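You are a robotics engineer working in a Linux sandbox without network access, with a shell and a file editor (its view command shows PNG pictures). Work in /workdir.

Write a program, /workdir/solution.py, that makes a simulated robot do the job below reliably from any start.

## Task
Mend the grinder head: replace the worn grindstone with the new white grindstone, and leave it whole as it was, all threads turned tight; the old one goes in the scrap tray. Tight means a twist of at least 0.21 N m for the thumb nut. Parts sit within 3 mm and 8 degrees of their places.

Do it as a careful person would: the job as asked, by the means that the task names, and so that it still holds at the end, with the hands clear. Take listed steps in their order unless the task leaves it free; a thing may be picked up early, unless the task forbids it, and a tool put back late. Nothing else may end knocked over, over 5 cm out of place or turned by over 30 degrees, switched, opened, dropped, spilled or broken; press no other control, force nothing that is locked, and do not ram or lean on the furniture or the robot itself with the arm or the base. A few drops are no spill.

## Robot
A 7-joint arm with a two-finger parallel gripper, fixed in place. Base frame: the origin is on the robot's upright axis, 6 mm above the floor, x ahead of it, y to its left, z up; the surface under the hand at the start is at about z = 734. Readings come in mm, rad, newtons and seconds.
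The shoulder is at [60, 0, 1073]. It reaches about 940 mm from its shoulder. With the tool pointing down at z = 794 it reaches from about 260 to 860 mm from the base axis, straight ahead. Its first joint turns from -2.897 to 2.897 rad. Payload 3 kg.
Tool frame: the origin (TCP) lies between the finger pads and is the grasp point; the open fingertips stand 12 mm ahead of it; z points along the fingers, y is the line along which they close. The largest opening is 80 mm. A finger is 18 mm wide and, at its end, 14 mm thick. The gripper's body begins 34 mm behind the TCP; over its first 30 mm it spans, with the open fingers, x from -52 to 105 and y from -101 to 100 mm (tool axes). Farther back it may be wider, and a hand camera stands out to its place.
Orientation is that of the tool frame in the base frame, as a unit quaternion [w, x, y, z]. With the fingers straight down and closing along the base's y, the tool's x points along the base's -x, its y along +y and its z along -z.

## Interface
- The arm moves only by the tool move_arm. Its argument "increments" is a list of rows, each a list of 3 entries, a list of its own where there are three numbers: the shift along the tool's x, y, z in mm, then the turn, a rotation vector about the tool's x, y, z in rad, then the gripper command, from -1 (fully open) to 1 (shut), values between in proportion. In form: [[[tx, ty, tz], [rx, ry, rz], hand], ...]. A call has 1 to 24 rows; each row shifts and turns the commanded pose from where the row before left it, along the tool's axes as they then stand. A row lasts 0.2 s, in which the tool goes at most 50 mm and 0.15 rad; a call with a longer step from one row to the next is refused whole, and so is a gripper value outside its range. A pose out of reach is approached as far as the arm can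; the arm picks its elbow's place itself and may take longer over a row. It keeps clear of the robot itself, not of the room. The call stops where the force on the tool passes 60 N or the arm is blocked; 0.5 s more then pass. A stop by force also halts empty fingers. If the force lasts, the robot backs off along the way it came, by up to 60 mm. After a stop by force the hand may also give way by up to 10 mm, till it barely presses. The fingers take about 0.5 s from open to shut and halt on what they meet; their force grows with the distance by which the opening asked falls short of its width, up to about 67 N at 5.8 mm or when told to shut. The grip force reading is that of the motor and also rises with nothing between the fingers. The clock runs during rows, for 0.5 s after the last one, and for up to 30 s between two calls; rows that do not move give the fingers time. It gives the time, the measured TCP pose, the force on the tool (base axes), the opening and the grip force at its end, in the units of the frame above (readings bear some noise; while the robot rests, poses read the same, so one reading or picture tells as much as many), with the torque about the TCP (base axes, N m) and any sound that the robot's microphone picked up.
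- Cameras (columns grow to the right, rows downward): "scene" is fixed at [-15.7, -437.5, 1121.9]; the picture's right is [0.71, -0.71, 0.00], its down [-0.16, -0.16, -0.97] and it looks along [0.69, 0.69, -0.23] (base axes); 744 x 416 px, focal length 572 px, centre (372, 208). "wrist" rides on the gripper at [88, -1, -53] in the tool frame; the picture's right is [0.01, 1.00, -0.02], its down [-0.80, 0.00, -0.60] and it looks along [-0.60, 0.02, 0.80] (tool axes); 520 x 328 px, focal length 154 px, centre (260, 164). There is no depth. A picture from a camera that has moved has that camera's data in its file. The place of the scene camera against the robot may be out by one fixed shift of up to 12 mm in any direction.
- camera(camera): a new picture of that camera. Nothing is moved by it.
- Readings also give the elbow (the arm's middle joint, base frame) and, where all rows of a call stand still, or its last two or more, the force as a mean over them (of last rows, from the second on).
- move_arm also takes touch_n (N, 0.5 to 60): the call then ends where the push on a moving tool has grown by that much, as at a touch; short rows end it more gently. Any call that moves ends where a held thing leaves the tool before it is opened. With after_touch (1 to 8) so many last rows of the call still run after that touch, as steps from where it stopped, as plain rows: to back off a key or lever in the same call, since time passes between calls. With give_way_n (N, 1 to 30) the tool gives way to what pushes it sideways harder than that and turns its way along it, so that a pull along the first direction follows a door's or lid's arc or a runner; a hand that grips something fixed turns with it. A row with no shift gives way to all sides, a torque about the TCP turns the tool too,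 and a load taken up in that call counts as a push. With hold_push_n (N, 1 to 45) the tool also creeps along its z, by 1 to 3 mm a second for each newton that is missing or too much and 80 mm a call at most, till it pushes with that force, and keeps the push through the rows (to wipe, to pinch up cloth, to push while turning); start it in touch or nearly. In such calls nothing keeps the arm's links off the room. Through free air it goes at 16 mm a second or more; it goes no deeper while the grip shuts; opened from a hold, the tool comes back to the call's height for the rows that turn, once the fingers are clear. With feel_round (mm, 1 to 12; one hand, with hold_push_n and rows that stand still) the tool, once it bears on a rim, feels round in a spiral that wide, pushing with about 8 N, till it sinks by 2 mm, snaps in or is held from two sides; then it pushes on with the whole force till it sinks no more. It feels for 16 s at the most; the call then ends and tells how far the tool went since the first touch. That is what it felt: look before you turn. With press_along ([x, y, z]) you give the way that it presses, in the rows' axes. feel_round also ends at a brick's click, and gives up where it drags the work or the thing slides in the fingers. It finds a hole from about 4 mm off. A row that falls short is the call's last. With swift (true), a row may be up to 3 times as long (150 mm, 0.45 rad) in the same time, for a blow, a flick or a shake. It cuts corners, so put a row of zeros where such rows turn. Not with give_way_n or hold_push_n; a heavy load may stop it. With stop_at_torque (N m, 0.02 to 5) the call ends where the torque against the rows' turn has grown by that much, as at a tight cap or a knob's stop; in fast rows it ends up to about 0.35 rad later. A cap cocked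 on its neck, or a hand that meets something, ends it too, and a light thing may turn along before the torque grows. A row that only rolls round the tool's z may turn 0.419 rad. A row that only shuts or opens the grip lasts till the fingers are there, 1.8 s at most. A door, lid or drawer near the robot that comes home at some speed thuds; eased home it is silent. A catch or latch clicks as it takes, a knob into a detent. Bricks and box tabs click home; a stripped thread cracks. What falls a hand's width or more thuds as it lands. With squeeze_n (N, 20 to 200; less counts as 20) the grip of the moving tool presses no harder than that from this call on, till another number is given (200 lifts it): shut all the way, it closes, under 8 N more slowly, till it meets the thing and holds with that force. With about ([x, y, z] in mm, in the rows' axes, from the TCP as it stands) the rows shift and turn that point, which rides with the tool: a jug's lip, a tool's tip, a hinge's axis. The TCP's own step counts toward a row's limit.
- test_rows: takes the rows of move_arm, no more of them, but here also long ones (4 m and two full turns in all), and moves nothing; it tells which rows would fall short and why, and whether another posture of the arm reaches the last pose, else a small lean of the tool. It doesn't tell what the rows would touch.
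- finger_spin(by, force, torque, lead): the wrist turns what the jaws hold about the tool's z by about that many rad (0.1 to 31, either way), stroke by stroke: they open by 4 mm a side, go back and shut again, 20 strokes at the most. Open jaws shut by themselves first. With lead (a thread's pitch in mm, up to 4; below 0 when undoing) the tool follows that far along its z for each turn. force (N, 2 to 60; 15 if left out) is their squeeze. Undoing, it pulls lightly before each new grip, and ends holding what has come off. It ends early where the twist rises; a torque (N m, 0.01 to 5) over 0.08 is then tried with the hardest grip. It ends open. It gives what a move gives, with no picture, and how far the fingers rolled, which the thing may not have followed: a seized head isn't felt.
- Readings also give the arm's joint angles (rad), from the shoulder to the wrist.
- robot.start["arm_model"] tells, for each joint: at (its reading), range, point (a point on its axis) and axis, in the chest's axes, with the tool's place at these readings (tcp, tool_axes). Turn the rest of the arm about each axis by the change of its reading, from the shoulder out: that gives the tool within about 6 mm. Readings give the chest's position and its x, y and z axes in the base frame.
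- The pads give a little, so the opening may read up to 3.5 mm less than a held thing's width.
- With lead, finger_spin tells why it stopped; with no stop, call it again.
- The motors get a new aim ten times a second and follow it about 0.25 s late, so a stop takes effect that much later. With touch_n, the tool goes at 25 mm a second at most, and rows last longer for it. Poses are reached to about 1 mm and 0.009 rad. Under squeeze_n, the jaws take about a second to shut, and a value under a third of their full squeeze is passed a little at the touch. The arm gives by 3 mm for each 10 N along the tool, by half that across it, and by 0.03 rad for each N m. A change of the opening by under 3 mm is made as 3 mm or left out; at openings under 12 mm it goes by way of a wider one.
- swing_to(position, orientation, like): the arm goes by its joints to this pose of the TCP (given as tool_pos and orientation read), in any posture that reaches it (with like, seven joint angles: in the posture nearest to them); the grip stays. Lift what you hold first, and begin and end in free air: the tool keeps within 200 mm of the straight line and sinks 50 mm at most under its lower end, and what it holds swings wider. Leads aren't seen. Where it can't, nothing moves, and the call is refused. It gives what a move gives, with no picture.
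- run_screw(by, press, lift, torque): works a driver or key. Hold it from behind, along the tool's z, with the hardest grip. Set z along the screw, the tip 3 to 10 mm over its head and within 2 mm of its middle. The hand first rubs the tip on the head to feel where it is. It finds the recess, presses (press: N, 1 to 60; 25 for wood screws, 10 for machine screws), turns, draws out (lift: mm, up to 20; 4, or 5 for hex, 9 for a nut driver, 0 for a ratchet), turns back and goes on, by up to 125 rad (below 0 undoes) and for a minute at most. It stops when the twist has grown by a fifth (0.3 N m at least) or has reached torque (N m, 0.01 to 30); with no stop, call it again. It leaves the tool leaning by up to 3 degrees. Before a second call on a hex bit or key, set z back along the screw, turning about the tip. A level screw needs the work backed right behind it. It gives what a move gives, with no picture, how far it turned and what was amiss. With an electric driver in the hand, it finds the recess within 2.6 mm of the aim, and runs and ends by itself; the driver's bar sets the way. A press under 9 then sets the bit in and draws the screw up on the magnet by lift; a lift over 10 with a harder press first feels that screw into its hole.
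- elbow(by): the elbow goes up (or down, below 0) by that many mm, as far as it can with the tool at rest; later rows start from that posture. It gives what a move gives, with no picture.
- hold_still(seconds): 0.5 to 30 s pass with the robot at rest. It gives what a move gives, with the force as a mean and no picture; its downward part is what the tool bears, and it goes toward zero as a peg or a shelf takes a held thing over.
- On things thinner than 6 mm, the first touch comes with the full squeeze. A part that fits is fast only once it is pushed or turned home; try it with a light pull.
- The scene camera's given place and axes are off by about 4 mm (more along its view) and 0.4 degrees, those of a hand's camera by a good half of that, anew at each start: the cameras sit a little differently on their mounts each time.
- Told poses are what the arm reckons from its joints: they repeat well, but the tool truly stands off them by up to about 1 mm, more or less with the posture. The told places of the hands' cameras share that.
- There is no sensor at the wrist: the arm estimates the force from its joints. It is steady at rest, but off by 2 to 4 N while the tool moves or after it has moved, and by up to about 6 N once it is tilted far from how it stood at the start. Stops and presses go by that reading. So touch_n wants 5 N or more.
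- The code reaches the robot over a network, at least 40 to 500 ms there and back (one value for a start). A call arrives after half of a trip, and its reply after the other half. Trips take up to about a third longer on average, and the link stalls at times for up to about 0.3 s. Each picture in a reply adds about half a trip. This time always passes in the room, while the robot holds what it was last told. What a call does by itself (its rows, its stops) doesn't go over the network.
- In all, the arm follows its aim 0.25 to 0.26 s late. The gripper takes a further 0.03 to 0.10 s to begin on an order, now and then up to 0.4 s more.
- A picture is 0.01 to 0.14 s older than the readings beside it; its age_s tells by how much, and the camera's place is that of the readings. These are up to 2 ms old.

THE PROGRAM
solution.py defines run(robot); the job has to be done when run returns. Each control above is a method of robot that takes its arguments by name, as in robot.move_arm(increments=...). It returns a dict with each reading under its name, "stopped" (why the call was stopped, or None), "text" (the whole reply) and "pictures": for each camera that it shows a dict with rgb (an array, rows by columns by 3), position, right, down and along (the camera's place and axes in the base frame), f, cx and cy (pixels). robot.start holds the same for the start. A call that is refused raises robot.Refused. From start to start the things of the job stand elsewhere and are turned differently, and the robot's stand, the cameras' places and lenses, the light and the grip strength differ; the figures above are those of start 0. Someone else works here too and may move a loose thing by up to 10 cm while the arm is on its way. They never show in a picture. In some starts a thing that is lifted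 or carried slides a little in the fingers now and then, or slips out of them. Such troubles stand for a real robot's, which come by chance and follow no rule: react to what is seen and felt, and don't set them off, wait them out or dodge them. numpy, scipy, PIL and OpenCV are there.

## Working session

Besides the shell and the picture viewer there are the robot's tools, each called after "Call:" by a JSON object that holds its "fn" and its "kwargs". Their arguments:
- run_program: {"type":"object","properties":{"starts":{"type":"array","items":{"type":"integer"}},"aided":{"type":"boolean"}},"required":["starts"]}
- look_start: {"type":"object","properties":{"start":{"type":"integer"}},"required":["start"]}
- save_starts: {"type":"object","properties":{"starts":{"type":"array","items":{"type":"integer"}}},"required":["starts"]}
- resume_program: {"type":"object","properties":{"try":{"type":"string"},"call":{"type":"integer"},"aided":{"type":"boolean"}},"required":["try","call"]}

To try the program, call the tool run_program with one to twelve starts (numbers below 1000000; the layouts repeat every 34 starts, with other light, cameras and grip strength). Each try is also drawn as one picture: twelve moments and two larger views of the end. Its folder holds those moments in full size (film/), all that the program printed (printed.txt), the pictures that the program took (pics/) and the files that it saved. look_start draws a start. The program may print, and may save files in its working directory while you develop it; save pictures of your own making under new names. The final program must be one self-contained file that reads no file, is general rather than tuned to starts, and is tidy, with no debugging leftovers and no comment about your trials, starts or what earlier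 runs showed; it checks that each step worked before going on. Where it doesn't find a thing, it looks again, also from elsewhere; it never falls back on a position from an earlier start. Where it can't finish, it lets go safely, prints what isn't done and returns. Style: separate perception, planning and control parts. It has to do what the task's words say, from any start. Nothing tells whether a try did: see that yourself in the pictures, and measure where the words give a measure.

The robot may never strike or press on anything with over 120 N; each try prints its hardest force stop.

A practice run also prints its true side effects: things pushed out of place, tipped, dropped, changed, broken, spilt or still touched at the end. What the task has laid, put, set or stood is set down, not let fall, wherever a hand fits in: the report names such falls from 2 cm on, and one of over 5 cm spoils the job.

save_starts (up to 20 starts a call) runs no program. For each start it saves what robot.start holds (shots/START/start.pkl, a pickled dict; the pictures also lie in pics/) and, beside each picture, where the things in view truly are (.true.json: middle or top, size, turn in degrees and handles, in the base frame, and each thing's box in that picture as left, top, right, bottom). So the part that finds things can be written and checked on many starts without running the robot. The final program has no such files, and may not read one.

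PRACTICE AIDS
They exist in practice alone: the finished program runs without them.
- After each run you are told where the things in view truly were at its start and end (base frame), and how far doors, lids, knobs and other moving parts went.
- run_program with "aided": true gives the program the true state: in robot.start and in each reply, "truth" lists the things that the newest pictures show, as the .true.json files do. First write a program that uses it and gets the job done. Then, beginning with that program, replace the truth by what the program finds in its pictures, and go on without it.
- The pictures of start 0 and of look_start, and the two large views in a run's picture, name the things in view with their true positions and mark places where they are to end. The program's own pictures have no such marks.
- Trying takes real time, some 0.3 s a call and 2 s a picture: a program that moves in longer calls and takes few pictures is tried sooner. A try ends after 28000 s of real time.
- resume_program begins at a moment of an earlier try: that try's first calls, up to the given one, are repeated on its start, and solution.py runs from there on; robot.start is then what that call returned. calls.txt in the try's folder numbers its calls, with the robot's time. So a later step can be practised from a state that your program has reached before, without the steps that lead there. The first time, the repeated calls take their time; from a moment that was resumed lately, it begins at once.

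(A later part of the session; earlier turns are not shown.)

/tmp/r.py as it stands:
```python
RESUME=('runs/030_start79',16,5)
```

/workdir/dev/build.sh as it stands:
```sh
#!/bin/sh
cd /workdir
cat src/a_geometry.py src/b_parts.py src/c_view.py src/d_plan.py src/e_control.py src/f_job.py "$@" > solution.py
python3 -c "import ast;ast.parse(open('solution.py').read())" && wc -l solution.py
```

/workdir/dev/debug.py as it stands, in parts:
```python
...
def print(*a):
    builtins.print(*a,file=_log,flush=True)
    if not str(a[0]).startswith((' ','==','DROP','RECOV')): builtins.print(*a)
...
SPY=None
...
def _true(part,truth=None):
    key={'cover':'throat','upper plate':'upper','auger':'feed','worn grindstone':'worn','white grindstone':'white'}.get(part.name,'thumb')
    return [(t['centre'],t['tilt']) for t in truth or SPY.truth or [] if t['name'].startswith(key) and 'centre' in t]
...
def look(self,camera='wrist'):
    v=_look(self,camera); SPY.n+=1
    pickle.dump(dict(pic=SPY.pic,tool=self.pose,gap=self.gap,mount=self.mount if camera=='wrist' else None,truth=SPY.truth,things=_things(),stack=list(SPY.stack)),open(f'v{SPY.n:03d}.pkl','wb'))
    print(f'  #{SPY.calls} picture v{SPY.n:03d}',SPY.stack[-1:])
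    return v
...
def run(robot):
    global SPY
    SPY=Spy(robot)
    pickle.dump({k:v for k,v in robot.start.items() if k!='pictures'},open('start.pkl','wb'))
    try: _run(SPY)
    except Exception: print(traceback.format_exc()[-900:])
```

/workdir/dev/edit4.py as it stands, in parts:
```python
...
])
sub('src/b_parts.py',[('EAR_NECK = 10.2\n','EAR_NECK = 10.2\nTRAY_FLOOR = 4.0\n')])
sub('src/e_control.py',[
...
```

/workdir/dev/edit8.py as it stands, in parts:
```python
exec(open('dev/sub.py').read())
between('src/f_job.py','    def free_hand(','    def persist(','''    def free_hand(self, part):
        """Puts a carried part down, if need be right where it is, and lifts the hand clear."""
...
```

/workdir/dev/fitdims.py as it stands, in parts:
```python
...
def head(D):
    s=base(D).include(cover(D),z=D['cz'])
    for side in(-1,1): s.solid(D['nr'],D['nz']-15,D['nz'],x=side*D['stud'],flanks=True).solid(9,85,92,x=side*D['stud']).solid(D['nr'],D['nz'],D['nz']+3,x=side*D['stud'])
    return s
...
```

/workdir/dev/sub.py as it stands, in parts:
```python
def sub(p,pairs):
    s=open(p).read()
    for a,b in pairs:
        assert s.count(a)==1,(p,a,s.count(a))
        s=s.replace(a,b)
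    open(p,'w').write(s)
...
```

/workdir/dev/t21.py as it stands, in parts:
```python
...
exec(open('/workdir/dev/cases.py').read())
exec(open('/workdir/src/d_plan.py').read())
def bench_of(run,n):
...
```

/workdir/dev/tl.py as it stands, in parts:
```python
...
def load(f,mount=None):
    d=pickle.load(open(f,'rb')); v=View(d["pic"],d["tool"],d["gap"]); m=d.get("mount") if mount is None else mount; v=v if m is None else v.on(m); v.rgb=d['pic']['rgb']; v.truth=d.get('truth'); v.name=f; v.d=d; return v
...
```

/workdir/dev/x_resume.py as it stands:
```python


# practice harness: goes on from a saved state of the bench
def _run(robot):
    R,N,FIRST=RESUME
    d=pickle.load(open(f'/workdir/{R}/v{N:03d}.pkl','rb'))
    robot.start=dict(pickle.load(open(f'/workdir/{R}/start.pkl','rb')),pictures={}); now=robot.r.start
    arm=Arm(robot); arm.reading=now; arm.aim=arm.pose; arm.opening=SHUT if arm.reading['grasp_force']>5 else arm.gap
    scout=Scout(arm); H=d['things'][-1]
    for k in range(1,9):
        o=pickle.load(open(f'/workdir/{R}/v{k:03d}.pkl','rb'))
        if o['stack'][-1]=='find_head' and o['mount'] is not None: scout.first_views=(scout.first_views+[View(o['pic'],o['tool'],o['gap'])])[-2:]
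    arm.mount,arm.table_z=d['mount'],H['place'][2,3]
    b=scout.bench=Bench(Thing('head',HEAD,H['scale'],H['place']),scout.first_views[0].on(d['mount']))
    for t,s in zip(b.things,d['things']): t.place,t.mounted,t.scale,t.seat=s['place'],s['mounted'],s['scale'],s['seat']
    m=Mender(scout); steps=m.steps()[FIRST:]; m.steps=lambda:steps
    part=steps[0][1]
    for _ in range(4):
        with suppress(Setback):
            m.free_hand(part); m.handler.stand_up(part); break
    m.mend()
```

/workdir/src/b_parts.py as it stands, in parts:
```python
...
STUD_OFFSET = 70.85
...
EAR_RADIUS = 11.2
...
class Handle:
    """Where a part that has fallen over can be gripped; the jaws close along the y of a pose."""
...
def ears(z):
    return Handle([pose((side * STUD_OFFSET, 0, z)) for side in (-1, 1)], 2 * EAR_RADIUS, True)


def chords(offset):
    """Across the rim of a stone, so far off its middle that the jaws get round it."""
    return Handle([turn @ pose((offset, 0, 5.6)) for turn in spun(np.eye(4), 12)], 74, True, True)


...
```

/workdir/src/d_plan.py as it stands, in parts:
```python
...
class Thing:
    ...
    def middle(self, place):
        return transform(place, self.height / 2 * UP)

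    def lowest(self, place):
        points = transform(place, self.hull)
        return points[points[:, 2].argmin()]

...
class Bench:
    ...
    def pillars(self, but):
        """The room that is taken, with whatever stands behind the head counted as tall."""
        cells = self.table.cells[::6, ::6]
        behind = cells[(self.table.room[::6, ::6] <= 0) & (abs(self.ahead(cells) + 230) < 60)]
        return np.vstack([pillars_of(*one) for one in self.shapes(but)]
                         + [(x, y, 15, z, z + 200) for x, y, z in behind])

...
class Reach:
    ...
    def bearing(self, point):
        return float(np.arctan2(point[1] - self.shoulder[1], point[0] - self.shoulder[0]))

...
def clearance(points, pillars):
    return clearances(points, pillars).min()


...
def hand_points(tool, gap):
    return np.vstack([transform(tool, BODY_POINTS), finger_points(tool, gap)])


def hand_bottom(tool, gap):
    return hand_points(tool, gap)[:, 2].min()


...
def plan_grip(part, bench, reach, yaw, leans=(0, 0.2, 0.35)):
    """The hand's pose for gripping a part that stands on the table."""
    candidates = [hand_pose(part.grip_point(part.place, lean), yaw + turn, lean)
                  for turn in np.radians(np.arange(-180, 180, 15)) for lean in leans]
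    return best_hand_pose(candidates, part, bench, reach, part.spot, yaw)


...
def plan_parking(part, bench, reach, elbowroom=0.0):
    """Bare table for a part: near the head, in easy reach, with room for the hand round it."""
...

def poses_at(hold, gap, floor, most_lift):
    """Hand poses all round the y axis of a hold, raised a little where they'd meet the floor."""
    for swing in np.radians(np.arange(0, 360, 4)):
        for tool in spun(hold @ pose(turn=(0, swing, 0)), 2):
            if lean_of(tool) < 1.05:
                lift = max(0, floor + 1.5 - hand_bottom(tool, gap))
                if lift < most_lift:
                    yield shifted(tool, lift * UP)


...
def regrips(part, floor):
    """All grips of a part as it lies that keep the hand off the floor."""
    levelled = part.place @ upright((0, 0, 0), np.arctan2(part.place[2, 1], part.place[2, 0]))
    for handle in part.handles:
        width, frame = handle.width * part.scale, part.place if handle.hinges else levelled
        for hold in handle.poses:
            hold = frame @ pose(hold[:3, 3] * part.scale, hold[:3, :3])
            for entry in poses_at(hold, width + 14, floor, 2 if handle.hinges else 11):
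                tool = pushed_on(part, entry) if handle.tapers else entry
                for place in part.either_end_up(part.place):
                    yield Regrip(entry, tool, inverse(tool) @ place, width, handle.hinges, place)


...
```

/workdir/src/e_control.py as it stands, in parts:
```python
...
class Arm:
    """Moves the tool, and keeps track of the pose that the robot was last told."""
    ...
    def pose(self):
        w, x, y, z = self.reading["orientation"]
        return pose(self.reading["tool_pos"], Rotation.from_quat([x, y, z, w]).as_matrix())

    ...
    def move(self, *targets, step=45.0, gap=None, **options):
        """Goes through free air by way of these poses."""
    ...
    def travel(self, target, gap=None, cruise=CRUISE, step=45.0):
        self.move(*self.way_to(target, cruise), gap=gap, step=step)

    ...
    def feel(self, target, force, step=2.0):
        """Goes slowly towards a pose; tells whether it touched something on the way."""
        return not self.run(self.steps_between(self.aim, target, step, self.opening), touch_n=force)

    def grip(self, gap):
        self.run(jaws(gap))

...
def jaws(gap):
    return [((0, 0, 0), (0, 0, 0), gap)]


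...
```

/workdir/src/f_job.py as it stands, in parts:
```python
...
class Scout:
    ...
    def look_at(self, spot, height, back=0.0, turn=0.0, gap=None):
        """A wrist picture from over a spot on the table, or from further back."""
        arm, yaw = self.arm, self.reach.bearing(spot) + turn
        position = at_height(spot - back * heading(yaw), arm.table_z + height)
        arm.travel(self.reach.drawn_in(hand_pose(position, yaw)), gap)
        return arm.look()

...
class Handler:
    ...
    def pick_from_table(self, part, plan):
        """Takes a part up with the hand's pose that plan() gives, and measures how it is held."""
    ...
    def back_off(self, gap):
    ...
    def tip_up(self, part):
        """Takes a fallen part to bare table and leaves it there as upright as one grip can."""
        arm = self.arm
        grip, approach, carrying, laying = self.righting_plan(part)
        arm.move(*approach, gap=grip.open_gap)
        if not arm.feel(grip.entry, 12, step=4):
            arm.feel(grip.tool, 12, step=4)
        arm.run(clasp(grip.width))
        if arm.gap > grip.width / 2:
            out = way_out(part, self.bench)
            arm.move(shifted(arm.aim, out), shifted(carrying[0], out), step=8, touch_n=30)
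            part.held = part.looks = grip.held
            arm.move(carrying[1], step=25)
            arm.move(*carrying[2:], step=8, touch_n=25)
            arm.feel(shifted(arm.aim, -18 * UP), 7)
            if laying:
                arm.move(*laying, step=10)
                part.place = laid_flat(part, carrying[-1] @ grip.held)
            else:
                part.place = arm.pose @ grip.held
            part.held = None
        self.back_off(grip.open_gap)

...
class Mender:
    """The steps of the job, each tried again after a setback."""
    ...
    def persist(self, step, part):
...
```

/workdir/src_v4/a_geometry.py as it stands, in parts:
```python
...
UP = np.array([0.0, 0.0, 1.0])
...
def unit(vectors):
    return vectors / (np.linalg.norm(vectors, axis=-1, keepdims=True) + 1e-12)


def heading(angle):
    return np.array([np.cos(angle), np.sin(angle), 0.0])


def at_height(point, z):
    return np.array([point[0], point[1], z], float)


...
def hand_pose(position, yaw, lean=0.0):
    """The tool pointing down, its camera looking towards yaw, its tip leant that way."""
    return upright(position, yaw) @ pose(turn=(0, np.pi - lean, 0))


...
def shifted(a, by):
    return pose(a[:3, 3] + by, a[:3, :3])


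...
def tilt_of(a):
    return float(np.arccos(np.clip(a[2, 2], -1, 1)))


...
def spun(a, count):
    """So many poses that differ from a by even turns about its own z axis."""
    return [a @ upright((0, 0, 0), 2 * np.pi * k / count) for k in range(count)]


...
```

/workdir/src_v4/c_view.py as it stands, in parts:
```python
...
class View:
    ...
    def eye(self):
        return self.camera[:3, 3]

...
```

```bash
cd /workdir && cat > dev/x_flip.py <<'E'


# practice harness: turns the white stone over to exercise the recovery
def _flip(self,part,lean):
    arm,b,h=self.arm,self.bench,self.handler
    h.pick_from_table(part,lambda:plan_grip(part,b,self.reach,self.reach.bearing(part.spot)+1.57,[-0.6]))
    q=plan_parking(part,b,self.reach,50); yaw=self.reach.bearing(q)
    T=hand_pose((0,0,0),yaw,lean); P=T@part.held
    T=shifted(T,q+5*UP-at_height(part.middle(P),part.lowest(P)[2]))
    while clearance(hand_points(T,80),b.pillars(part))<10 or hand_bottom(T,80)<b.z+5: T=shifted(T,3*UP)
    arm.travel(T,cruise=250); part.place=arm.pose@part.held; part.held=None
    arm.grip(80); print('DROP',part.name,round(np.degrees(tilt_of(part.place))),part.lowest(part.place)[2]-b.z); h.back_off(80)
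def mend(self):
    part=self.bench.white
    for lean in (1.4,0.97,1.25):
        try:
            self.persist(lambda p:_flip(self,p,lean),part); self.persist(self.handler.stand_up,part); print('RECOVERED',part.name,_true(part))
        except Setback as e:
            print('FAILED',part.name,e); break
    self.scout.look_at(self.bench.head.spot, 300, back=120)
Mender.mend=mend
E
dev/build.sh dev/debug.py dev/x_flip.py
```

```text
2244 solution.py
```

Call:
{"fn": "run_program", "kwargs": {"starts": [43,76,46,58], "aided": true}}

```text
start 43: the program ran to its end; ended at 402 s after 148 calls; force stops 0; side effects: none; picture: runs/032_start43/film.png
truly, at the start (base frame, mm): white grindstone middle [751.0, 302.0, 764.0], turned -64.0 degrees; upper grinding plate middle [622.0, 491.0, 833.0], turned -50.0 degrees; throat cover middle [622.0, 491.0, 856.0], turned -50.0 degrees; thumb nut middle [574.0, 547.0, 852.0], turned -72.0 degrees; thumb nut middle [670.0, 434.0, 849.0], turned -50.0 degrees; millhead scrap top [511.0, 708.0, 753.0], turned -86.0 degrees
truly, at the end (base frame, mm): white grindstone middle [751.0, 302.0, 764.0], turned -64.0 degrees; feed auger middle [622.0, 491.0, 852.0], turned -50.0 degrees; upper grinding plate middle [622.0, 491.0, 833.0], turned -50.0 degrees; throat cover middle [622.0, 491.0, 856.0], turned -50.0 degrees; thumb nut middle [574.0, 547.0, 852.0], turned -72.0 degrees; thumb nut middle [670.0, 434.0, 849.0], turned -50.0 degrees; millhead scrap top [511.0, 708.0, 753.0], turned -86.0 degrees; scrap tray middle [511.0, 708.0, 763.0], turned -86.0 degrees
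!! SETBACK reach_round(white grindstone) the arm was stopped on its way
!! SETBACK reach_round(white grindstone) the arm was stopped on its way
!! SETBACK reach_round(white grindstone) the arm was stopped on its way
!! SETBACK reach_round(white grindstone) the arm was stopped on its way
!! SETBACK reach_round(white grindstone) the arm was stopped on its way
!! SETBACK reach_round(white grindstone) the arm was stopped on its way
!! SETBACK reach_round(white grindstone) the arm was stopped on its way
!! SETBACK reach_round(white grindstone) the arm was stopped on its way
!! SETBACK reach_round(white grindstone) the arm was stopped on its way
FAILED white grindstone the arm was stopped on its way

start 76: the program ran to its end; ended at 1183 s after 372 calls; force stops 2, the hardest at 71 N; side effects: none; picture: runs/032_start76/film.png
truly, at the start (base frame, mm): white grindstone middle [533.0, 321.0, 761.0], turned -62.0 degrees; feed auger middle [575.0, 501.0, 844.0], turned -50.0 degrees; upper grinding plate middle [575.0, 501.0, 826.0], turned -50.0 degrees; throat cover middle [575.0, 501.0, 847.0], turned -50.0 degrees; thumb nut middle [530.0, 553.0, 841.0], turned -50.0 degrees; thumb nut middle [619.0, 448.0, 841.0], turned 32.0 degrees; millhead scrap top [408.0, 565.0, 752.0], turned -48.0 degrees
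truly, at the end (base frame, mm): white grindstone middle [669.0, 225.0, 761.0], turned -138.0 degrees; feed auger middle [575.0, 501.0, 844.0], turned -50.0 degrees; upper grinding plate middle [575.0, 501.0, 826.0], turned -50.0 degrees; throat cover middle [575.0, 501.0, 847.0], turned -50.0 degrees; thumb nut middle [530.0, 553.0, 841.0], turned -50.0 degrees; thumb nut middle [619.0, 448.0, 841.0], turned 32.0 degrees; millhead scrap top [408.0, 565.0, 752.0], turned -48.0 degrees; scrap tray middle [408.0, 565.0, 763.0], turned -48.0 degrees
!! SETBACK tip_up(white grindstone) the arm was stopped on its way
!! SETBACK tip_up(white grindstone) the arm was stopped on its way
FAILED white grindstone the arm was stopped on its way

start 46: the program ran to its end; ended at 1751 s after 541 calls; force stops 0; side effects: millhead stone on the floor; picture: runs/032_start46/film.png
truly, at the start (base frame, mm): white grindstone middle [699.0, 249.0, 747.0], turned 15.0 degrees; upper grinding plate middle [559.0, 426.0, 817.0], turned -50.0 degrees; throat cover middle [559.0, 426.0, 840.0], turned -50.0 degrees; thumb nut middle [512.0, 483.0, 835.0], turned 111.0 degrees; thumb nut middle [606.0, 369.0, 833.0], turned -50.0 degrees; millhead scrap top [326.0, 505.0, 736.0], turned -49.0 degrees; scrap tray middle [326.0, 505.0, 747.0], turned -49.0 degrees
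truly, at the end (base frame, mm): feed auger middle [559.0, 426.0, 836.0], turned -50.0 degrees; upper grinding plate middle [559.0, 426.0, 817.0], turned -50.0 degrees; throat cover middle [559.0, 426.0, 840.0], turned -50.0 degrees; thumb nut middle [512.0, 483.0, 835.0], turned 111.0 degrees; thumb nut middle [606.0, 369.0, 833.0], turned -50.0 degrees; millhead scrap top [326.0, 505.0, 736.0], turned -49.0 degrees; scrap tray middle [326.0, 505.0, 747.0], turned -49.0 degrees
!! SETBACK stand_up(white grindstone) the white grindstone could not be stood up
!! SETBACK track_down(white grindstone) the white grindstone was not found
!! SETBACK examine(white grindstone) the arm was stopped on its way
!! SETBACK examine(white grindstone) the arm was stopped on its way
!! SETBACK track_down(white grindstone) the white grindstone was not found
FAILED white grindstone the white grindstone was not found

start 58: the program ran to its end; ended at 1470 s after 467 calls; force stops 1, the hardest at 90 N; side effects: none; picture: runs/032_start58/film.png
truly, at the start (base frame, mm): white grindstone middle [526.0, 472.0, 753.0], turned -124.0 degrees; feed auger middle [418.0, 660.0, 835.0], turned -40.0 degrees; upper grinding plate middle [418.0, 660.0, 817.0], turned -40.0 degrees; throat cover middle [418.0, 660.0, 839.0], turned -40.0 degrees; thumb nut middle [365.0, 704.0, 832.0], turned -40.0 degrees; thumb nut middle [471.0, 617.0, 834.0], turned -130.0 degrees; millhead scrap top [214.0, 738.0, 743.0], turned -7.0 degrees
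truly, at the end (base frame, mm): white grindstone middle [362.0, 386.0, 757.0], turned -155.0 degrees; feed auger middle [418.0, 660.0, 835.0], turned -40.0 degrees; upper grinding plate middle [418.0, 660.0, 817.0], turned -40.0 degrees; throat cover middle [418.0, 660.0, 839.0], turned -40.0 degrees; thumb nut middle [365.0, 704.0, 832.0], turned -40.0 degrees; thumb nut middle [471.0, 617.0, 834.0], turned -130.0 degrees; millhead scrap top [214.0, 738.0, 743.0], turned -7.0 degrees; scrap tray middle [214.0, 738.0, 754.0], turned -7.0 degrees
!! SETBACK tip_up(white grindstone) the arm was stopped on its way
FAILED white grindstone the arm was stopped on its way
```

```bash
cd /workdir && for s in 76 46 58; do echo "## $s"; grep -v '^\s*$' runs/032_start$s/log.txt | grep -E 'EXAMINE|RIGHTING|SETBACK|DROP|RECOV|passed its limit|left the tool' | sed 's/white grindstone//; s/stopped in row//' | cut -c1-170 | head -34; done
```

```text
## 76
   EXAMINE  | 13 16 | 585.5 181.8 747.8 | q 0.03 [636.2 221.5 794.2] 98 true [([706.0, 246.0, 761.0], 0)] cpu 13
   EXAMINE  | 18 21 | 663.0 255.9 747.8 | q 0.76 [705.6 245.8 762.4] 0 true [([706.0, 246.0, 761.0], 0)] cpu 14
   EXAMINE  | 25 28 | 611.6 189.1 747.8 | q 0.3 [663.7 227.3 766. ] 1 true [([667.0, 229.0, 761.0], 0)] cpu 13
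   EXAMINE  | 29 32 | 663.7 227.3 747.8 | q 0.73 [666.8 228.3 762.3] 0 true [([667.0, 229.0, 761.0], 0)] cpu 13
   EXAMINE  | 36 39 | 592.4 175.9 747.8 | q 0.0 [532.1 183.7 797.7] 84 true [([805.0, 243.0, 761.0], 180)] cpu 14
   EXAMINE  | 41 44 | 788.0 210.9 747.8 | q 0.81 [805.2 243.2 762.1] 180 true [([805.0, 243.0, 761.0], 180)] cpu 15
   RIGHTING  lean 56 x.z 0.83 y.z -0.0 width 71 landing 70 room 76.7 cpu 11
  #134 t408.8 tip_up n11 p[617.8, 162.5, 796.4] y150.2 l6 F[0.2, -0.4, -1.3] Mz0.15 g77.0/46.3  10: the force on the tool passed its limit at 71 N (the readings are from 
!! SETBACK tip_up() the arm was stopped on its way
   EXAMINE  | 45 48 | 616.3 163.4 747.8 | q 0.27 [610.9 159.3 786.7] 94 true [([610.0, 160.0, 786.0], 90)] cpu 15
   EXAMINE  | 50 53 | 638.0 180.9 747.8 | q 0.28 [620.4 152.9 785.7] 96 true [([610.0, 160.0, 786.0], 90)] cpu 15
   EXAMINE  | 54 57 | 608.0 130.9 747.8 | q 0.29 [622.1 152.1 786.2] 95 true [([610.0, 160.0, 786.0], 90)] cpu 14
   EXAMINE  | 58 61 | 648.0 140.9 747.8 | q 0.57 [609.6 159.4 786.8] 89 true [([610.0, 160.0, 786.0], 90)] cpu 14
   RIGHTING  lean 25 x.z -0.43 y.z 0.0 width 23 landing 0 room 91.0 cpu 8
   EXAMINE  | 62 65 | 588.2 171.1 747.8 | q 0.74 [588.2 172.6 762.3] 0 true [([588.0, 173.0, 761.0], 0)] cpu 14
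   EXAMINE  | 69 72 | 588.3 172.0 747.8 | q 0.01 [541.4 134.4 798.9] 69 true [] cpu 14
   EXAMINE  | 74 77 | 783.0 255.9 747.8 | q 0.81 [806.5 263.6 762.1] 180 true [] cpu 14
   RIGHTING  lean 60 x.z 0.87 y.z -0.0 width 71 landing 68 room 20.0 cpu 9
  #245 t795.3 tip_up n11 p[617.2, 161.8, 795.7] y150.3 l5 F[-2.4, -0.4, 4.2] Mz0.15 g77.0/45.7  10: the force on the tool passed its limit at 71 N (the readings are from 
!! SETBACK tip_up() the arm was stopped on its way
   EXAMINE  | 78 81 | 614.4 163.6 747.8 | q 0.34 [613.7 164.3 786.2] 94 true [([612.0, 165.0, 786.0], 90)] cpu 14
   EXAMINE  | 83 86 | 608.0 135.9 747.8 | q 0.61 [611.7 165.  786.4] 90 true [([612.0, 165.0, 786.0], 90)] cpu 13
   RIGHTING  lean 26 x.z -0.44 y.z 0.0 width 23 landing 0 room 84.3 cpu 8
   EXAMINE  | 87 90 | 586.8 171.4 747.8 | q 0.73 [587.3 171.4 762.1] 0 true [([587.0, 172.0, 761.0], 0)] cpu 13
   EXAMINE  | 94 97 | 589.3 171.9 747.8 | q 0.03 [649.5 187.3 798.6] 69 true [([719.0, 227.0, 761.0], 0)] cpu 14
   EXAMINE  | 99 102 | 678.0 220.9 747.8 | q 0.74 [718.6 226.8 762.3] 0 true [([719.0, 227.0, 761.0], 0)] cpu 14
   EXAMINE  | 106 109 | 613.4 185.7 747.8 | q 0.29 [664.1 223.6 767. ] 2 true [([669.0, 225.0, 761.0], 0)] cpu 14
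   EXAMINE  | 110 113 | 664.1 223.6 747.8 | q 0.71 [669.3 224.5 762.3] 0 true [([669.0, 225.0, 761.0], 0)] cpu 13
  #368 t1176.9  n24 p[669.4, 225.7, 907.3] y110.3 l34 F[0.9, 0.8, 0.2] Mz-0.18 g0.0/35.7  3: the held thing left the tool; the commanded pose is now the measured one
## 46
   EXAMINE  | 13 16 | 477.4 192.0 732.7 | q 0.75 [506.7 210.3 748.3] 0 true [([507.0, 210.0, 747.0], 0)] cpu 13
   EXAMINE  | 20 23 | 471.3 190.6 732.7 | q 0.26 [527.6 222.6 751.3] 12 true [([530.0, 226.0, 747.0], 0)] cpu 13
   EXAMINE  | 24 27 | 527.6 222.6 732.7 | q 0.73 [530.1 226.1 748.5] 0 true [([530.0, 226.0, 747.0], 0)] cpu 14
   EXAMINE  | 31 34 | 470.4 191.3 732.7 | q 0.74 [502.  211.6 748.6] 0 true [([502.0, 212.0, 747.0], 0)] cpu 14
   EXAMINE  | 38 41 | 474.9 199.4 732.7 | q 0.78 [445.5 169.7 748.2] 180 true [([446.0, 170.0, 747.0], 180)] cpu 14
   RIGHTING  lean 60 x.z 0.86 y.z 0.0 width 77 landing 59 room 96.4 cpu 17
   EXAMINE  | 42 45 | 445.5 169.7 732.7 | q 0.79 [508.7 148.4 747.9] 179 true [([509.0, 149.0, 747.0], 180)] cpu 14
   RIGHTING  lean 59 x.z 0.86 y.z 0.0 width 77 landing 59 room 56.6 cpu 19
   EXAMINE  | 46 49 | 508.7 148.4 732.7 | q 0.83 [549.4 116.3 747.9] 180 true [([549.0, 116.0, 747.0], 180)] cpu 14
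   RIGHTING  lean 60 x.z 0.86 y.z -0.0 width 77 landing 59 room 48.2 cpu 18
   EXAMINE  | 50 53 | 549.4 116.3 732.7 | q 0.29 [590.9  65.4 755.6] 177 true [([597.0, 60.0, 747.0], 180)] cpu 14
   EXAMINE  | 54 57 | 590.9 65.4 732.7 | q 0.8 [596.7  60.3 747.7] 180 true [([597.0, 60.0, 747.0], 180)] cpu 14
   RIGHTING  lean 60 x.z 0.86 y.z 0.0 width 77 landing 59 room 80.5 cpu 17
   EXAMINE  | 58 61 | 596.7 60.3 732.7 | q 0.11 [633.6  18.2 747.1] 179 true [] cpu 13
   EXAMINE  | 63 66 | 616.7 -33.5 732.7 | q 0.84 [633.4 -53.1 747.9] 180 true [] cpu 13
   RIGHTING  lean 60 x.z 0.86 y.z -0.0 width 77 landing 59 room 96.4 cpu 17
   EXAMINE  | 67 70 | 633.4 -53.1 732.7 | q 0.83 [645.  -80.1 747.9] 180 true [] cpu 13
   RIGHTING  lean 60 x.z 0.86 y.z 0.0 width 77 landing 59 room 114.6 cpu 18
   EXAMINE  | 71 74 | 645.0 -80.1 732.7 | q 0.33 [ 677.3 -137.2  750.8] 173 true [([681.0, -138.0, 747.0], 180)] cpu 14
   EXAMINE  | 75 78 | 677.3 -137.2 732.7 | q 0.79 [ 681.1 -138.6  748. ] 180 true [([681.0, -138.0, 747.0], 180)] cpu 12
   RIGHTING  lean 60 x.z 0.86 y.z 0.0 width 77 landing 59 room 154.8 cpu 16
   EXAMINE  | 79 82 | 681.1 -138.6 732.7 | q 0.75 [ 695.1 -192.9  747.9] 179 true [([696.0, -192.0, 747.0], 180)] cpu 13
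   RIGHTING  lean 59 x.z 0.86 y.z 0.01 width 77 landing 59 room 213.9 cpu 16
  #287 t915.2 tip_up n2 p[685.3, -168.4, 756.6] y111.9 l59 F[-1.0, 0.5, 1.3] Mz0.13 g23.4/0.1  2: the held thing left the tool; the commanded pose is now the measured one
   EXAMINE  | 83 86 | 695.1 -192.9 732.7 | q 0.71 [ 717.8 -243.3  748. ] 179 true [] cpu 13
   RIGHTING  lean 59 x.z 0.86 y.z 0.01 width 77 landing 59 room 278.4 cpu 16
!! SETBACK stand_up() the white grindstone could not be stood up
   EXAMINE  | 87 90 | 717.8 -243.3 732.7 | q 0.7 [ 733.4 -268.1  747.9] 179 true [] cpu 13
   RIGHTING  lean 59 x.z 0.86 y.z 0.0 width 77 landing 59 room 299.8 cpu 14
   EXAMINE  | 91 94 | 733.4 -268.1 732.7 | q 0.22 [ 685.3 -303.1  771.7] 112 true [([908.0, -919.0, 7.0], 0)] cpu 13
   EXAMINE  | 95 98 | 685.3 -303.1 732.7 | q 0.22 [ 657.9 -345.6  768.9] 125 true [([908.0, -919.0, 7.0], 0)] cpu 13
   EXAMINE  | 99 102 | 657.9 -345.6 732.7 | q 0.22 [ 616.5 -373.8  769.9] 124 true [([908.0, -919.0, 7.0], 0)] cpu 14
   EXAMINE  | 103 106 | 616.5 -373.8 732.7 | q 0.19 [ 634.  -431.3  776.9] 97 true [([908.0, -919.0, 7.0], 0)] cpu 14
   EXAMINE  | 107 110 | 634.0 -431.3 732.7 | q 0.18 [ 649.5 -454.2  778.1] 55 true [([908.0, -919.0, 7.0], 0)] cpu 13
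## 58
   EXAMINE  | 13 16 | 385.7 416.7 738.6 | q 0.31 [415.7 474.  756.4] 14 true [([416.0, 477.0, 753.0], 0)] cpu 13
   EXAMINE  | 17 20 | 415.7 474.0 738.6 | q 0.76 [416.  477.3 752.9] 0 true [([416.0, 477.0, 753.0], 0)] cpu 13
   EXAMINE  | 24 27 | 376.3 414.5 738.6 | q 0.25 [410.9 466.1 750.9] 171 true [([413.0, 478.0, 753.0], 0)] cpu 14
   EXAMINE  | 28 31 | 410.9 466.1 738.6 | q 0.75 [413.1 477.9 752.9] 0 true [([413.0, 478.0, 753.0], 0)] cpu 13
   EXAMINE  | 35 38 | 376.7 414.5 738.6 | q 0.09 [397.6 473.9 786.2] 69 true [([405.0, 518.0, 753.0], 180)] cpu 14
   EXAMINE  | 40 43 | 383.7 493.6 738.6 | q 0.84 [405.4 518.4 752.7] 180 true [([405.0, 518.0, 753.0], 180)] cpu 14
   RIGHTING  lean 60 x.z 0.87 y.z 0.0 width 72 landing 68 room 3.8 cpu 20
   EXAMINE  | 44 47 | 352.5 420.9 738.6 | q 0.76 [345.5 425.6 752.9] 0 true [([346.0, 426.0, 753.0], 0)] cpu 15
   EXAMINE  | 51 54 | 371.0 413.7 738.6 | q 0.19 [390.8 473.6 767.6] 13 true [([400.0, 491.0, 753.0], 0)] cpu 15
   EXAMINE  | 55 58 | 390.8 473.6 738.6 | q 0.75 [399.6 490.7 753. ] 0 true [([400.0, 491.0, 753.0], 0)] cpu 15
   EXAMINE  | 62 65 | 374.5 414.1 738.6 | q 0.02 [334.5 364.2 788. ] 84 true [([226.0, 494.0, 778.0], 90)] cpu 14
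   EXAMINE  | 67 70 | 223.7 513.6 738.6 | q 0.38 [225.9 495.4 777.3] 93 true [([226.0, 494.0, 778.0], 90)] cpu 15
   EXAMINE  | 71 74 | 225.9 495.4 738.6 | q 0.32 [226.1 495.8 777.7] 95 true [([226.0, 494.0, 778.0], 90)] cpu 14
   EXAMINE  | 75 78 | 417.9 660.3 790.7 | q 0.19 [415.4 659.8 838.4] 13 true [([226.0, 494.0, 778.0], 90)] cpu 14
   EXAMINE  | 81 84 | 208.7 443.6 738.6 | q 0.34 [227.1 494.5 778.6] 94 true [([226.0, 494.0, 778.0], 90)] cpu 14
   EXAMINE  | 85 88 | 178.7 473.6 738.6 | q 0.37 [226.2 495.5 777.7] 95 true [([226.0, 494.0, 778.0], 90)] cpu 13
   EXAMINE  | 90 93 | 228.7 468.6 738.6 | q 0.36 [226.  495.6 777.4] 94 true [([226.0, 494.0, 778.0], 90)] cpu 13
   EXAMINE  | 94 97 | 218.7 428.6 738.6 | q 0.23 [172.6 401.2 781.7] 98 true [([226.0, 494.0, 778.0], 90)] cpu 13
   EXAMINE  | 98 101 | 172.6 401.2 738.6 | q 0.23 [137.9 406.9 784.5] 111 true [([226.0, 494.0, 778.0], 90)] cpu 13
   EXAMINE  | 102 105 | 137.9 406.9 738.6 | q 0.17 [120.4 387.5 778.5] 125 true [([226.0, 494.0, 778.0], 90)] cpu 13
   EXAMINE  | 106 109 | 238.7 508.6 738.6 | q 0.34 [226.  495.7 777.3] 93 true [([226.0, 494.0, 778.0], 90)] cpu 13
   RIGHTING  lean 25 x.z -0.42 y.z -0.0 width 23 landing 2 room 123.7 cpu 9
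   EXAMINE  | 111 114 | 373.9 408.1 738.6 | q 0.77 [373.3 407.4 752.8] 0 true [([373.0, 407.0, 753.0], 0)] cpu 14
   EXAMINE  | 118 121 | 373.4 409.9 738.6 | q 0.16 [403.9 466.1 756.8] 152 true [([413.0, 496.0, 753.0], 0)] cpu 13
   EXAMINE  | 123 126 | 403.7 458.6 738.6 | q 0.78 [412.4 496.3 753. ] 0 true [([413.0, 496.0, 753.0], 0)] cpu 13
   EXAMINE  | 130 133 | 374.7 414.5 738.6 | q 0.16 [405.7 467.1 772. ] 112 true [([418.0, 489.0, 753.0], 180)] cpu 14
   EXAMINE  | 135 138 | 393.7 463.6 738.6 | q 0.86 [418.1 489.6 752.5] 180 true [([418.0, 489.0, 753.0], 180)] cpu 13
   RIGHTING  lean 60 x.z 0.87 y.z 0.0 width 72 landing 68 room 18.7 cpu 16
  #415 t1330.0 tip_up n11 p[350.0, 432.4, 785.9] y-30.1 l4 F[0.7, 2.1, 0.3] Mz-0.11 g77.0/45.7  11: the force on the tool passed its limit at 90 N (the readings are from 
!! SETBACK tip_up() the arm was stopped on its way
   EXAMINE  | 139 142 | 353.3 430.9 738.6 | q 0.46 [355.4 430.1 777. ] 91 true [([356.0, 430.0, 777.0], 90)] cpu 13
   RIGHTING  lean 23 x.z -0.4 y.z 0.0 width 23 landing 2 room 58.7 cpu 9
   EXAMINE  | 143 146 | 374.5 408.9 738.6 | q 0.75 [374.6 409.  753. ] 0 true [([375.0, 409.0, 753.0], 0)] cpu 13
```

```bash
cd /workdir && grep -v '^\s*$' runs/032_start46/log.txt | grep -n -m1 -B22 -A14 RIGHTING | grep -E '==|tip_up|back_off' | cut -c1-150; python3 - <<'E'
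import sys; sys.path.insert(0,'dev')
from sub import *
sub('src/b_parts.py',[
('''    return Handle([turn @ pose((offset, 0, 5.6)) for turn in spun(np.eye(4), 12)], 74, True, True)
''','''    return Handle([turn @ pose((offset, 0, 5.6)) for turn in spun(np.eye(4), 12)], 74, tapers=True)
'''),
('''    return Handle([pose((side * STUD_OFFSET, 0, z)) for side in (-1, 1)], 2 * EAR_RADIUS, True)
''','''    poses = [pose((side * STUD_OFFSET, 0, z)) for side in (-1, 1)]
    return Handle(poses, 2 * EAR_RADIUS, hinges=True)
''')])
sub('src/d_plan.py',[
('''        width, frame = handle.width * part.scale, part.place if handle.hinges else levelled
''','''        width, frame = handle.width * part.scale, part.place if handle.hinges else levelled
        most_lift = 2 if handle.hinges or handle.tapers else 11
'''),
('floor, 2 if handle.hinges else 11):','floor, most_lift):'),
])
sub('src/f_job.py',[
('''            arm.feel(grip.tool, 12, step=4)
''','''            arm.feel(shifted(grip.tool, 6 * unit((grip.tool - grip.entry)[:3, 3])), 12, step=4)
'''),
('arm.move(*laying, step=10)','arm.move(*laying, step=10, touch_n=30)'),
])
E
```

```text
182-== free_hand(white grindstone) call 116
184-== back_off() call 117
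185-  #118 t301.0 back_off n1 p[462.5, 186.4, 975.8] y45.2 l55 F[0.6, 1.1, 1.7] Mz0.05 g41.3/0.1 heard: thud
186-  #119 t302.4 back_off n3 p[441.9, 165.9, 995.7] y44.9 l55 F[0.4, 1.6, 2.3] Mz0.04 g41.3/0.0 
187-  #120 t304.4 back_off n7 p[441.9, 166.6, 996.8] y45.2 l0 F[-0.5, 1.1, -0.1] Mz0.13 g41.3/0.0 
188-== stand_up(white grindstone) call 120
189-== track_down(white grindstone) call 120
199-== tip_up(white grindstone) call 128
203-  #131 t355.6 tip_up n21 p[375.4, 194.8, 777.7] y160.0 l60 F[-0.1, -0.2, 2.3] Mz0.1 g80.0/0.0 
204-  #132 t358.4 tip_up n11 p[408.2, 183.1, 757.5] y160.1 l60 F[-1.4, 1.2, 1.5] Mz0.08 g80.0/0.1 
205-  #133 t359.8 tip_up n4 p[419.7, 178.7, 757.3] y160.1 l60 F[-0.8, 0.6, 0.7] Mz-0.04 g80.0/0.0 
206-  #134 t361.2 tip_up n2 p[419.6, 178.5, 757.4] y160.1 l60 F[-0.9, -0.5, 0.8] Mz0.07 g0.0/48.6 
207-  #135 t362.4 back_off n3 p[391.5, 189.2, 775.6] y160.1 l60 F[-0.1, -0.1, 1.3] Mz0.09 g0.0/48.6 
208-  #136 t364.4 back_off n7 p[390.3, 188.0, 1088.4] y160.2 l59 F[-0.3, 0.3, -0.1] Mz-0.03 g0.0/49.0 
209-  #138 t369.5 back_off n1 p[83.9, 377.2, 1087.4] y-0.0 l0 F[-0.7, 1.5, 1.0] Mz-0.05 g0.0/48.8 
210-== track_down(white grindstone) call 138
```

```bash
cd /workdir && sed -i 's/    m.mend()/    if GO_ON: m.mend()/; s/for _ in range(4):/for _ in range(4 if GO_ON else 1):/' dev/x_resume.py && echo "RESUME=('runs/032_start46',42,6); GO_ON=0; ATTEMPTS=3" > /tmp/r.py; dev/build.sh dev/debug.py dev/x_resume.py /tmp/r.py
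```

```text
2247 solution.py
```

Call:
{"fn": "resume_program", "kwargs": {"try": "runs/032_start46", "call": 128, "aided": true}}

```text
start 46: the program ran to its end; ended at 531 s after 65 calls; force stops 0; side effects: none; picture: runs/033_start46/film.png
truly, at the start (base frame, mm): white grindstone middle [699.0, 249.0, 747.0], turned 15.0 degrees; upper grinding plate middle [559.0, 426.0, 817.0], turned -50.0 degrees; throat cover middle [559.0, 426.0, 840.0], turned -50.0 degrees; thumb nut middle [512.0, 483.0, 835.0], turned 111.0 degrees; thumb nut middle [606.0, 369.0, 833.0], turned -50.0 degrees; millhead scrap top [326.0, 505.0, 736.0], turned -49.0 degrees; scrap tray middle [326.0, 505.0, 747.0], turned -49.0 degrees
truly, at the end (base frame, mm): white grindstone middle [590.0, 52.0, 747.0], turned 5.0 degrees; upper grinding plate middle [559.0, 426.0, 817.0], turned -50.0 degrees; throat cover middle [559.0, 426.0, 840.0], turned -50.0 degrees; thumb nut middle [512.0, 483.0, 835.0], turned 111.0 degrees; thumb nut middle [606.0, 369.0, 833.0], turned -50.0 degrees; millhead scrap top [326.0, 505.0, 736.0], turned -49.0 degrees
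!! SETBACK stand_up(white grindstone) the white grindstone could not be stood up
```

```bash
cd /workdir && grep -v '^\s*$' $(ls -d runs/* | tail -1)/log.txt | grep -E 'EXAMINE|RIGHTING|SETBACK|tip_up n' | sed 's/white grindstone//; s/stopped in row//' | cut -c1-150 | head -34
```

```text
   EXAMINE  | 1 4 | 445.5 169.7 732.7 | q 0.78 [445.6 170.  748.1] 180 true [([446.0, 170.0, 747.0], 180)] cpu 13
   RIGHTING  lean 60 x.z 0.86 y.z 0.0 width 77 landing 59 room 92.5 cpu 11
  #15 t371.4 tip_up n21 p[379.2, 202.9, 777.3] y154.2 l60 F[-0.1, 0.5, 2.0] Mz0.06 g80.0/0.2 
  #16 t374.0 tip_up n10 p[409.7, 187.0, 757.5] y154.3 l60 F[-1.6, 1.0, 1.4] Mz-0.03 g80.0/0.1 
  #17 t375.6 tip_up n5 p[426.5, 179.4, 757.8] y154.3 l60 F[-1.2, 1.1, 1.2] Mz0.2 g80.0/0.0 
  #18 t378.0 tip_up n2 p[427.3, 178.8, 757.2] y154.4 l60 F[-0.7, 1.2, 0.8] Mz0.11 g0.0/48.8 
   EXAMINE  | 5 8 | 445.6 170.0 732.7 | q 0.23 [501.9 144.9 763.2] 22 true [([512.0, 141.0, 747.0], 180)] cpu 14
   EXAMINE  | 9 12 | 501.9 144.9 732.7 | q 0.8 [512.1 141.5 747.9] 180 true [([512.0, 141.0, 747.0], 180)] cpu 13
   RIGHTING  lean 60 x.z 0.86 y.z 0.0 width 77 landing 59 room 22.5 cpu 12
  #42 t464.6 tip_up n24 p[478.3, 208.1, 813.0] y117.2 l60 F[-1.6, 1.2, 1.0] Mz0.26 g79.6/0.1 
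  #43 t465.4 tip_up n1 p[478.7, 207.5, 777.1] y117.2 l60 F[-0.3, 1.1, 2.3] Mz0.07 g79.6/0.0 
  #44 t467.9 tip_up n10 p[494.6, 177.0, 756.9] y117.3 l60 F[-0.7, 1.3, 1.6] Mz0.26 g79.6/0.1 
  #45 t469.5 tip_up n5 p[503.0, 159.3, 756.8] y117.3 l60 F[-1.8, 1.4, -0.2] Mz0.28 g79.6/0.1 
  #46 t471.3 tip_up n2 p[502.9, 159.6, 756.9] y117.3 l60 F[-1.0, 0.2, 1.4] Mz0.19 g0.0/48.8 
   EXAMINE  | 13 16 | 512.1 141.5 732.7 | q 0.82 [537.4  93.9 747.9] 180 true [] cpu 12
   RIGHTING  lean 60 x.z 0.86 y.z 0.0 width 77 landing 59 room 94.0 cpu 12
  #60 t521.4 tip_up n21 p[476.7, 135.8, 778.0] y144.9 l60 F[-0.7, 0.9, 2.2] Mz0.08 g79.6/0.1 
  #61 t524.0 tip_up n10 p[504.4, 115.4, 757.4] y144.9 l59 F[-2.2, 2.1, 1.9] Mz0.14 g79.6/0.1 
  #62 t525.6 tip_up n5 p[520.8, 104.8, 757.5] y145.0 l59 F[-2.8, 1.8, 1.2] Mz0.0 g80.0/1.1 
  #63 t527.4 tip_up n2 p[520.8, 104.9, 757.5] y145.0 l59 F[-1.8, 1.0, 0.5] Mz0.08 g0.0/44.3 
!! SETBACK stand_up() the white grindstone could not be stood up
```

```bash
cd /workdir && cat > /tmp/r.py <<'E'

def _run(robot):
    robot.start=dict(pickle.load(open('/workdir/runs/032_start46/start.pkl','rb')),pictures={}); now=robot.r.start
    arm=Arm(robot); arm.reading=now; arm.aim=arm.pose; arm.opening=80; arm.table_z=z=732.7
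    c=np.array([446,170,z+24.1])
    for k,(lean,dz) in enumerate(((0,0),(0,6),(0.3,0),(0.55,0),(0.8,0))):
        yaw=0.35+(1.3 if k%2 else -1.3)
        arm.travel(hand_pose(c+130*UP,yaw),80); arm.look()
        t=[t for t in SPY.truth if t['name'].startswith('white')]
        if t: c[:2]=t[0]['centre'][:2]
        lead=9*np.cos(lean)+(12 if lean>0.5 else 8)*np.sin(lean)
        e=hand_pose(c-36*heading(yaw)+dz*UP,yaw,lean); g=hand_pose(c-(lead+6)*heading(yaw)+dz*UP,yaw,lean)
        arm.move(e@pose((0,0,-40))); arm.move(e,step=10); arm.move(g,step=3)
        gaps=[]
        arm.run(jaws(0)*3,squeeze_n=20); gaps.append((arm.gap,arm.reading['grasp_force']))
        arm.run(jaws(0)*10); gaps.append((arm.gap,arm.reading['grasp_force']))
        arm.run(jaws(0)*10,squeeze_n=200); gaps.append((arm.gap,arm.reading['grasp_force']))
        print('lean',lean,dz,c,bool(t),gaps)
        arm.grip(80); arm.move(e,e@pose((0,0,-50)),step=10)
        if gaps[-1][0]<5: c+=50*heading(yaw)
E
dev/build.sh dev/debug.py /tmp/r.py
```

```text
2245 solution.py
```

Call:
{"fn": "resume_program", "kwargs": {"try": "runs/032_start46", "call": 128, "aided": true}}

```text
start 46: the program ran to its end; ended at 328 s after 3 calls; force stops 0; side effects: none; picture: runs/034_start46/film.png
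truly, at the start (base frame, mm): white grindstone middle [699.0, 249.0, 747.0], turned 15.0 degrees; upper grinding plate middle [559.0, 426.0, 817.0], turned -50.0 degrees; throat cover middle [559.0, 426.0, 840.0], turned -50.0 degrees; thumb nut middle [512.0, 483.0, 835.0], turned 111.0 degrees; thumb nut middle [606.0, 369.0, 833.0], turned -50.0 degrees; millhead scrap top [326.0, 505.0, 736.0], turned -49.0 degrees; scrap tray middle [326.0, 505.0, 747.0], turned -49.0 degrees
truly, at the end (base frame, mm): white grindstone middle [446.0, 170.0, 747.0], turned -20.0 degrees; upper grinding plate middle [559.0, 426.0, 817.0], turned -50.0 degrees; throat cover middle [559.0, 426.0, 840.0], turned -50.0 degrees; thumb nut middle [512.0, 483.0, 835.0], turned 111.0 degrees; thumb nut middle [606.0, 369.0, 833.0], turned -50.0 degrees; scrap tray middle [326.0, 505.0, 747.0], turned -49.0 degrees
Traceback (most recent call last):
  File "solution.py", line 2224, in run
    try: _run(SPY)
         ~~~~^^^^^
  File "solution.py", line 2233, in _run
    arm.travel(hand_pose(c+130*UP,yaw),80); arm.look()
                                            ~~~~~~~~^^
  File "solution.py", line 2163, in look
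    pickle.dump(dict(pic=SPY.pic,tool=self.pose,gap=self.gap,mount=self.mount if camera=='wrist' else None,truth=SPY.truth,things=_things(),stack=list(SPY.stack)),open(f'v{SPY.n:03d}.pkl','wb'))
                                                                                                                                  ~~~~~~~^^
  File "solution.py", line 2158, in _things
    b=SCOUT.bench
      ^^^^^
NameError: name 'SCOUT' is not defined. Did you mean: 'SHUT'?
```

```bash
cd /workdir && sed -i 's/    c=np.array(\[446,170,z+24.1\])/    Scout(arm); c=np.array([446,170,z+24.1])/' /tmp/r.py && dev/build.sh dev/debug.py /tmp/r.py
```

```text
2245 solution.py
```

Call:
{"fn": "resume_program", "kwargs": {"try": "runs/032_start46", "call": 128, "aided": true}}

```text
start 46: the program ran to its end; ended at 431 s after 53 calls; force stops 0; side effects: none; picture: runs/035_start46/film.png
truly, at the start (base frame, mm): white grindstone middle [699.0, 249.0, 747.0], turned 15.0 degrees; upper grinding plate middle [559.0, 426.0, 817.0], turned -50.0 degrees; throat cover middle [559.0, 426.0, 840.0], turned -50.0 degrees; thumb nut middle [512.0, 483.0, 835.0], turned 111.0 degrees; thumb nut middle [606.0, 369.0, 833.0], turned -50.0 degrees; millhead scrap top [326.0, 505.0, 736.0], turned -49.0 degrees; scrap tray middle [326.0, 505.0, 747.0], turned -49.0 degrees
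truly, at the end (base frame, mm): 
lean 0 0 [446.  170.  756.8] True [(79.6, 17.2), (79.6, 17.9), (79.6, 63.2)]
lean 0 6 [449.  166.  756.8] True [(79.6, 17.0), (79.6, 17.3), (79.2, 61.9)]
lean 0.3 0 [448.  171.  756.8] True [(79.6, 16.1), (79.6, 16.0), (78.8, 60.3)]
lean 0.55 0 [451.  167.  756.8] True [(0.4, 0.9), (0.4, 0.7), (0.4, 0.4)]
lean 0.8 0 [498.   70.  756.8] True [(78.8, 16.5), (78.8, 16.5), (0.0, 45.8)]
```

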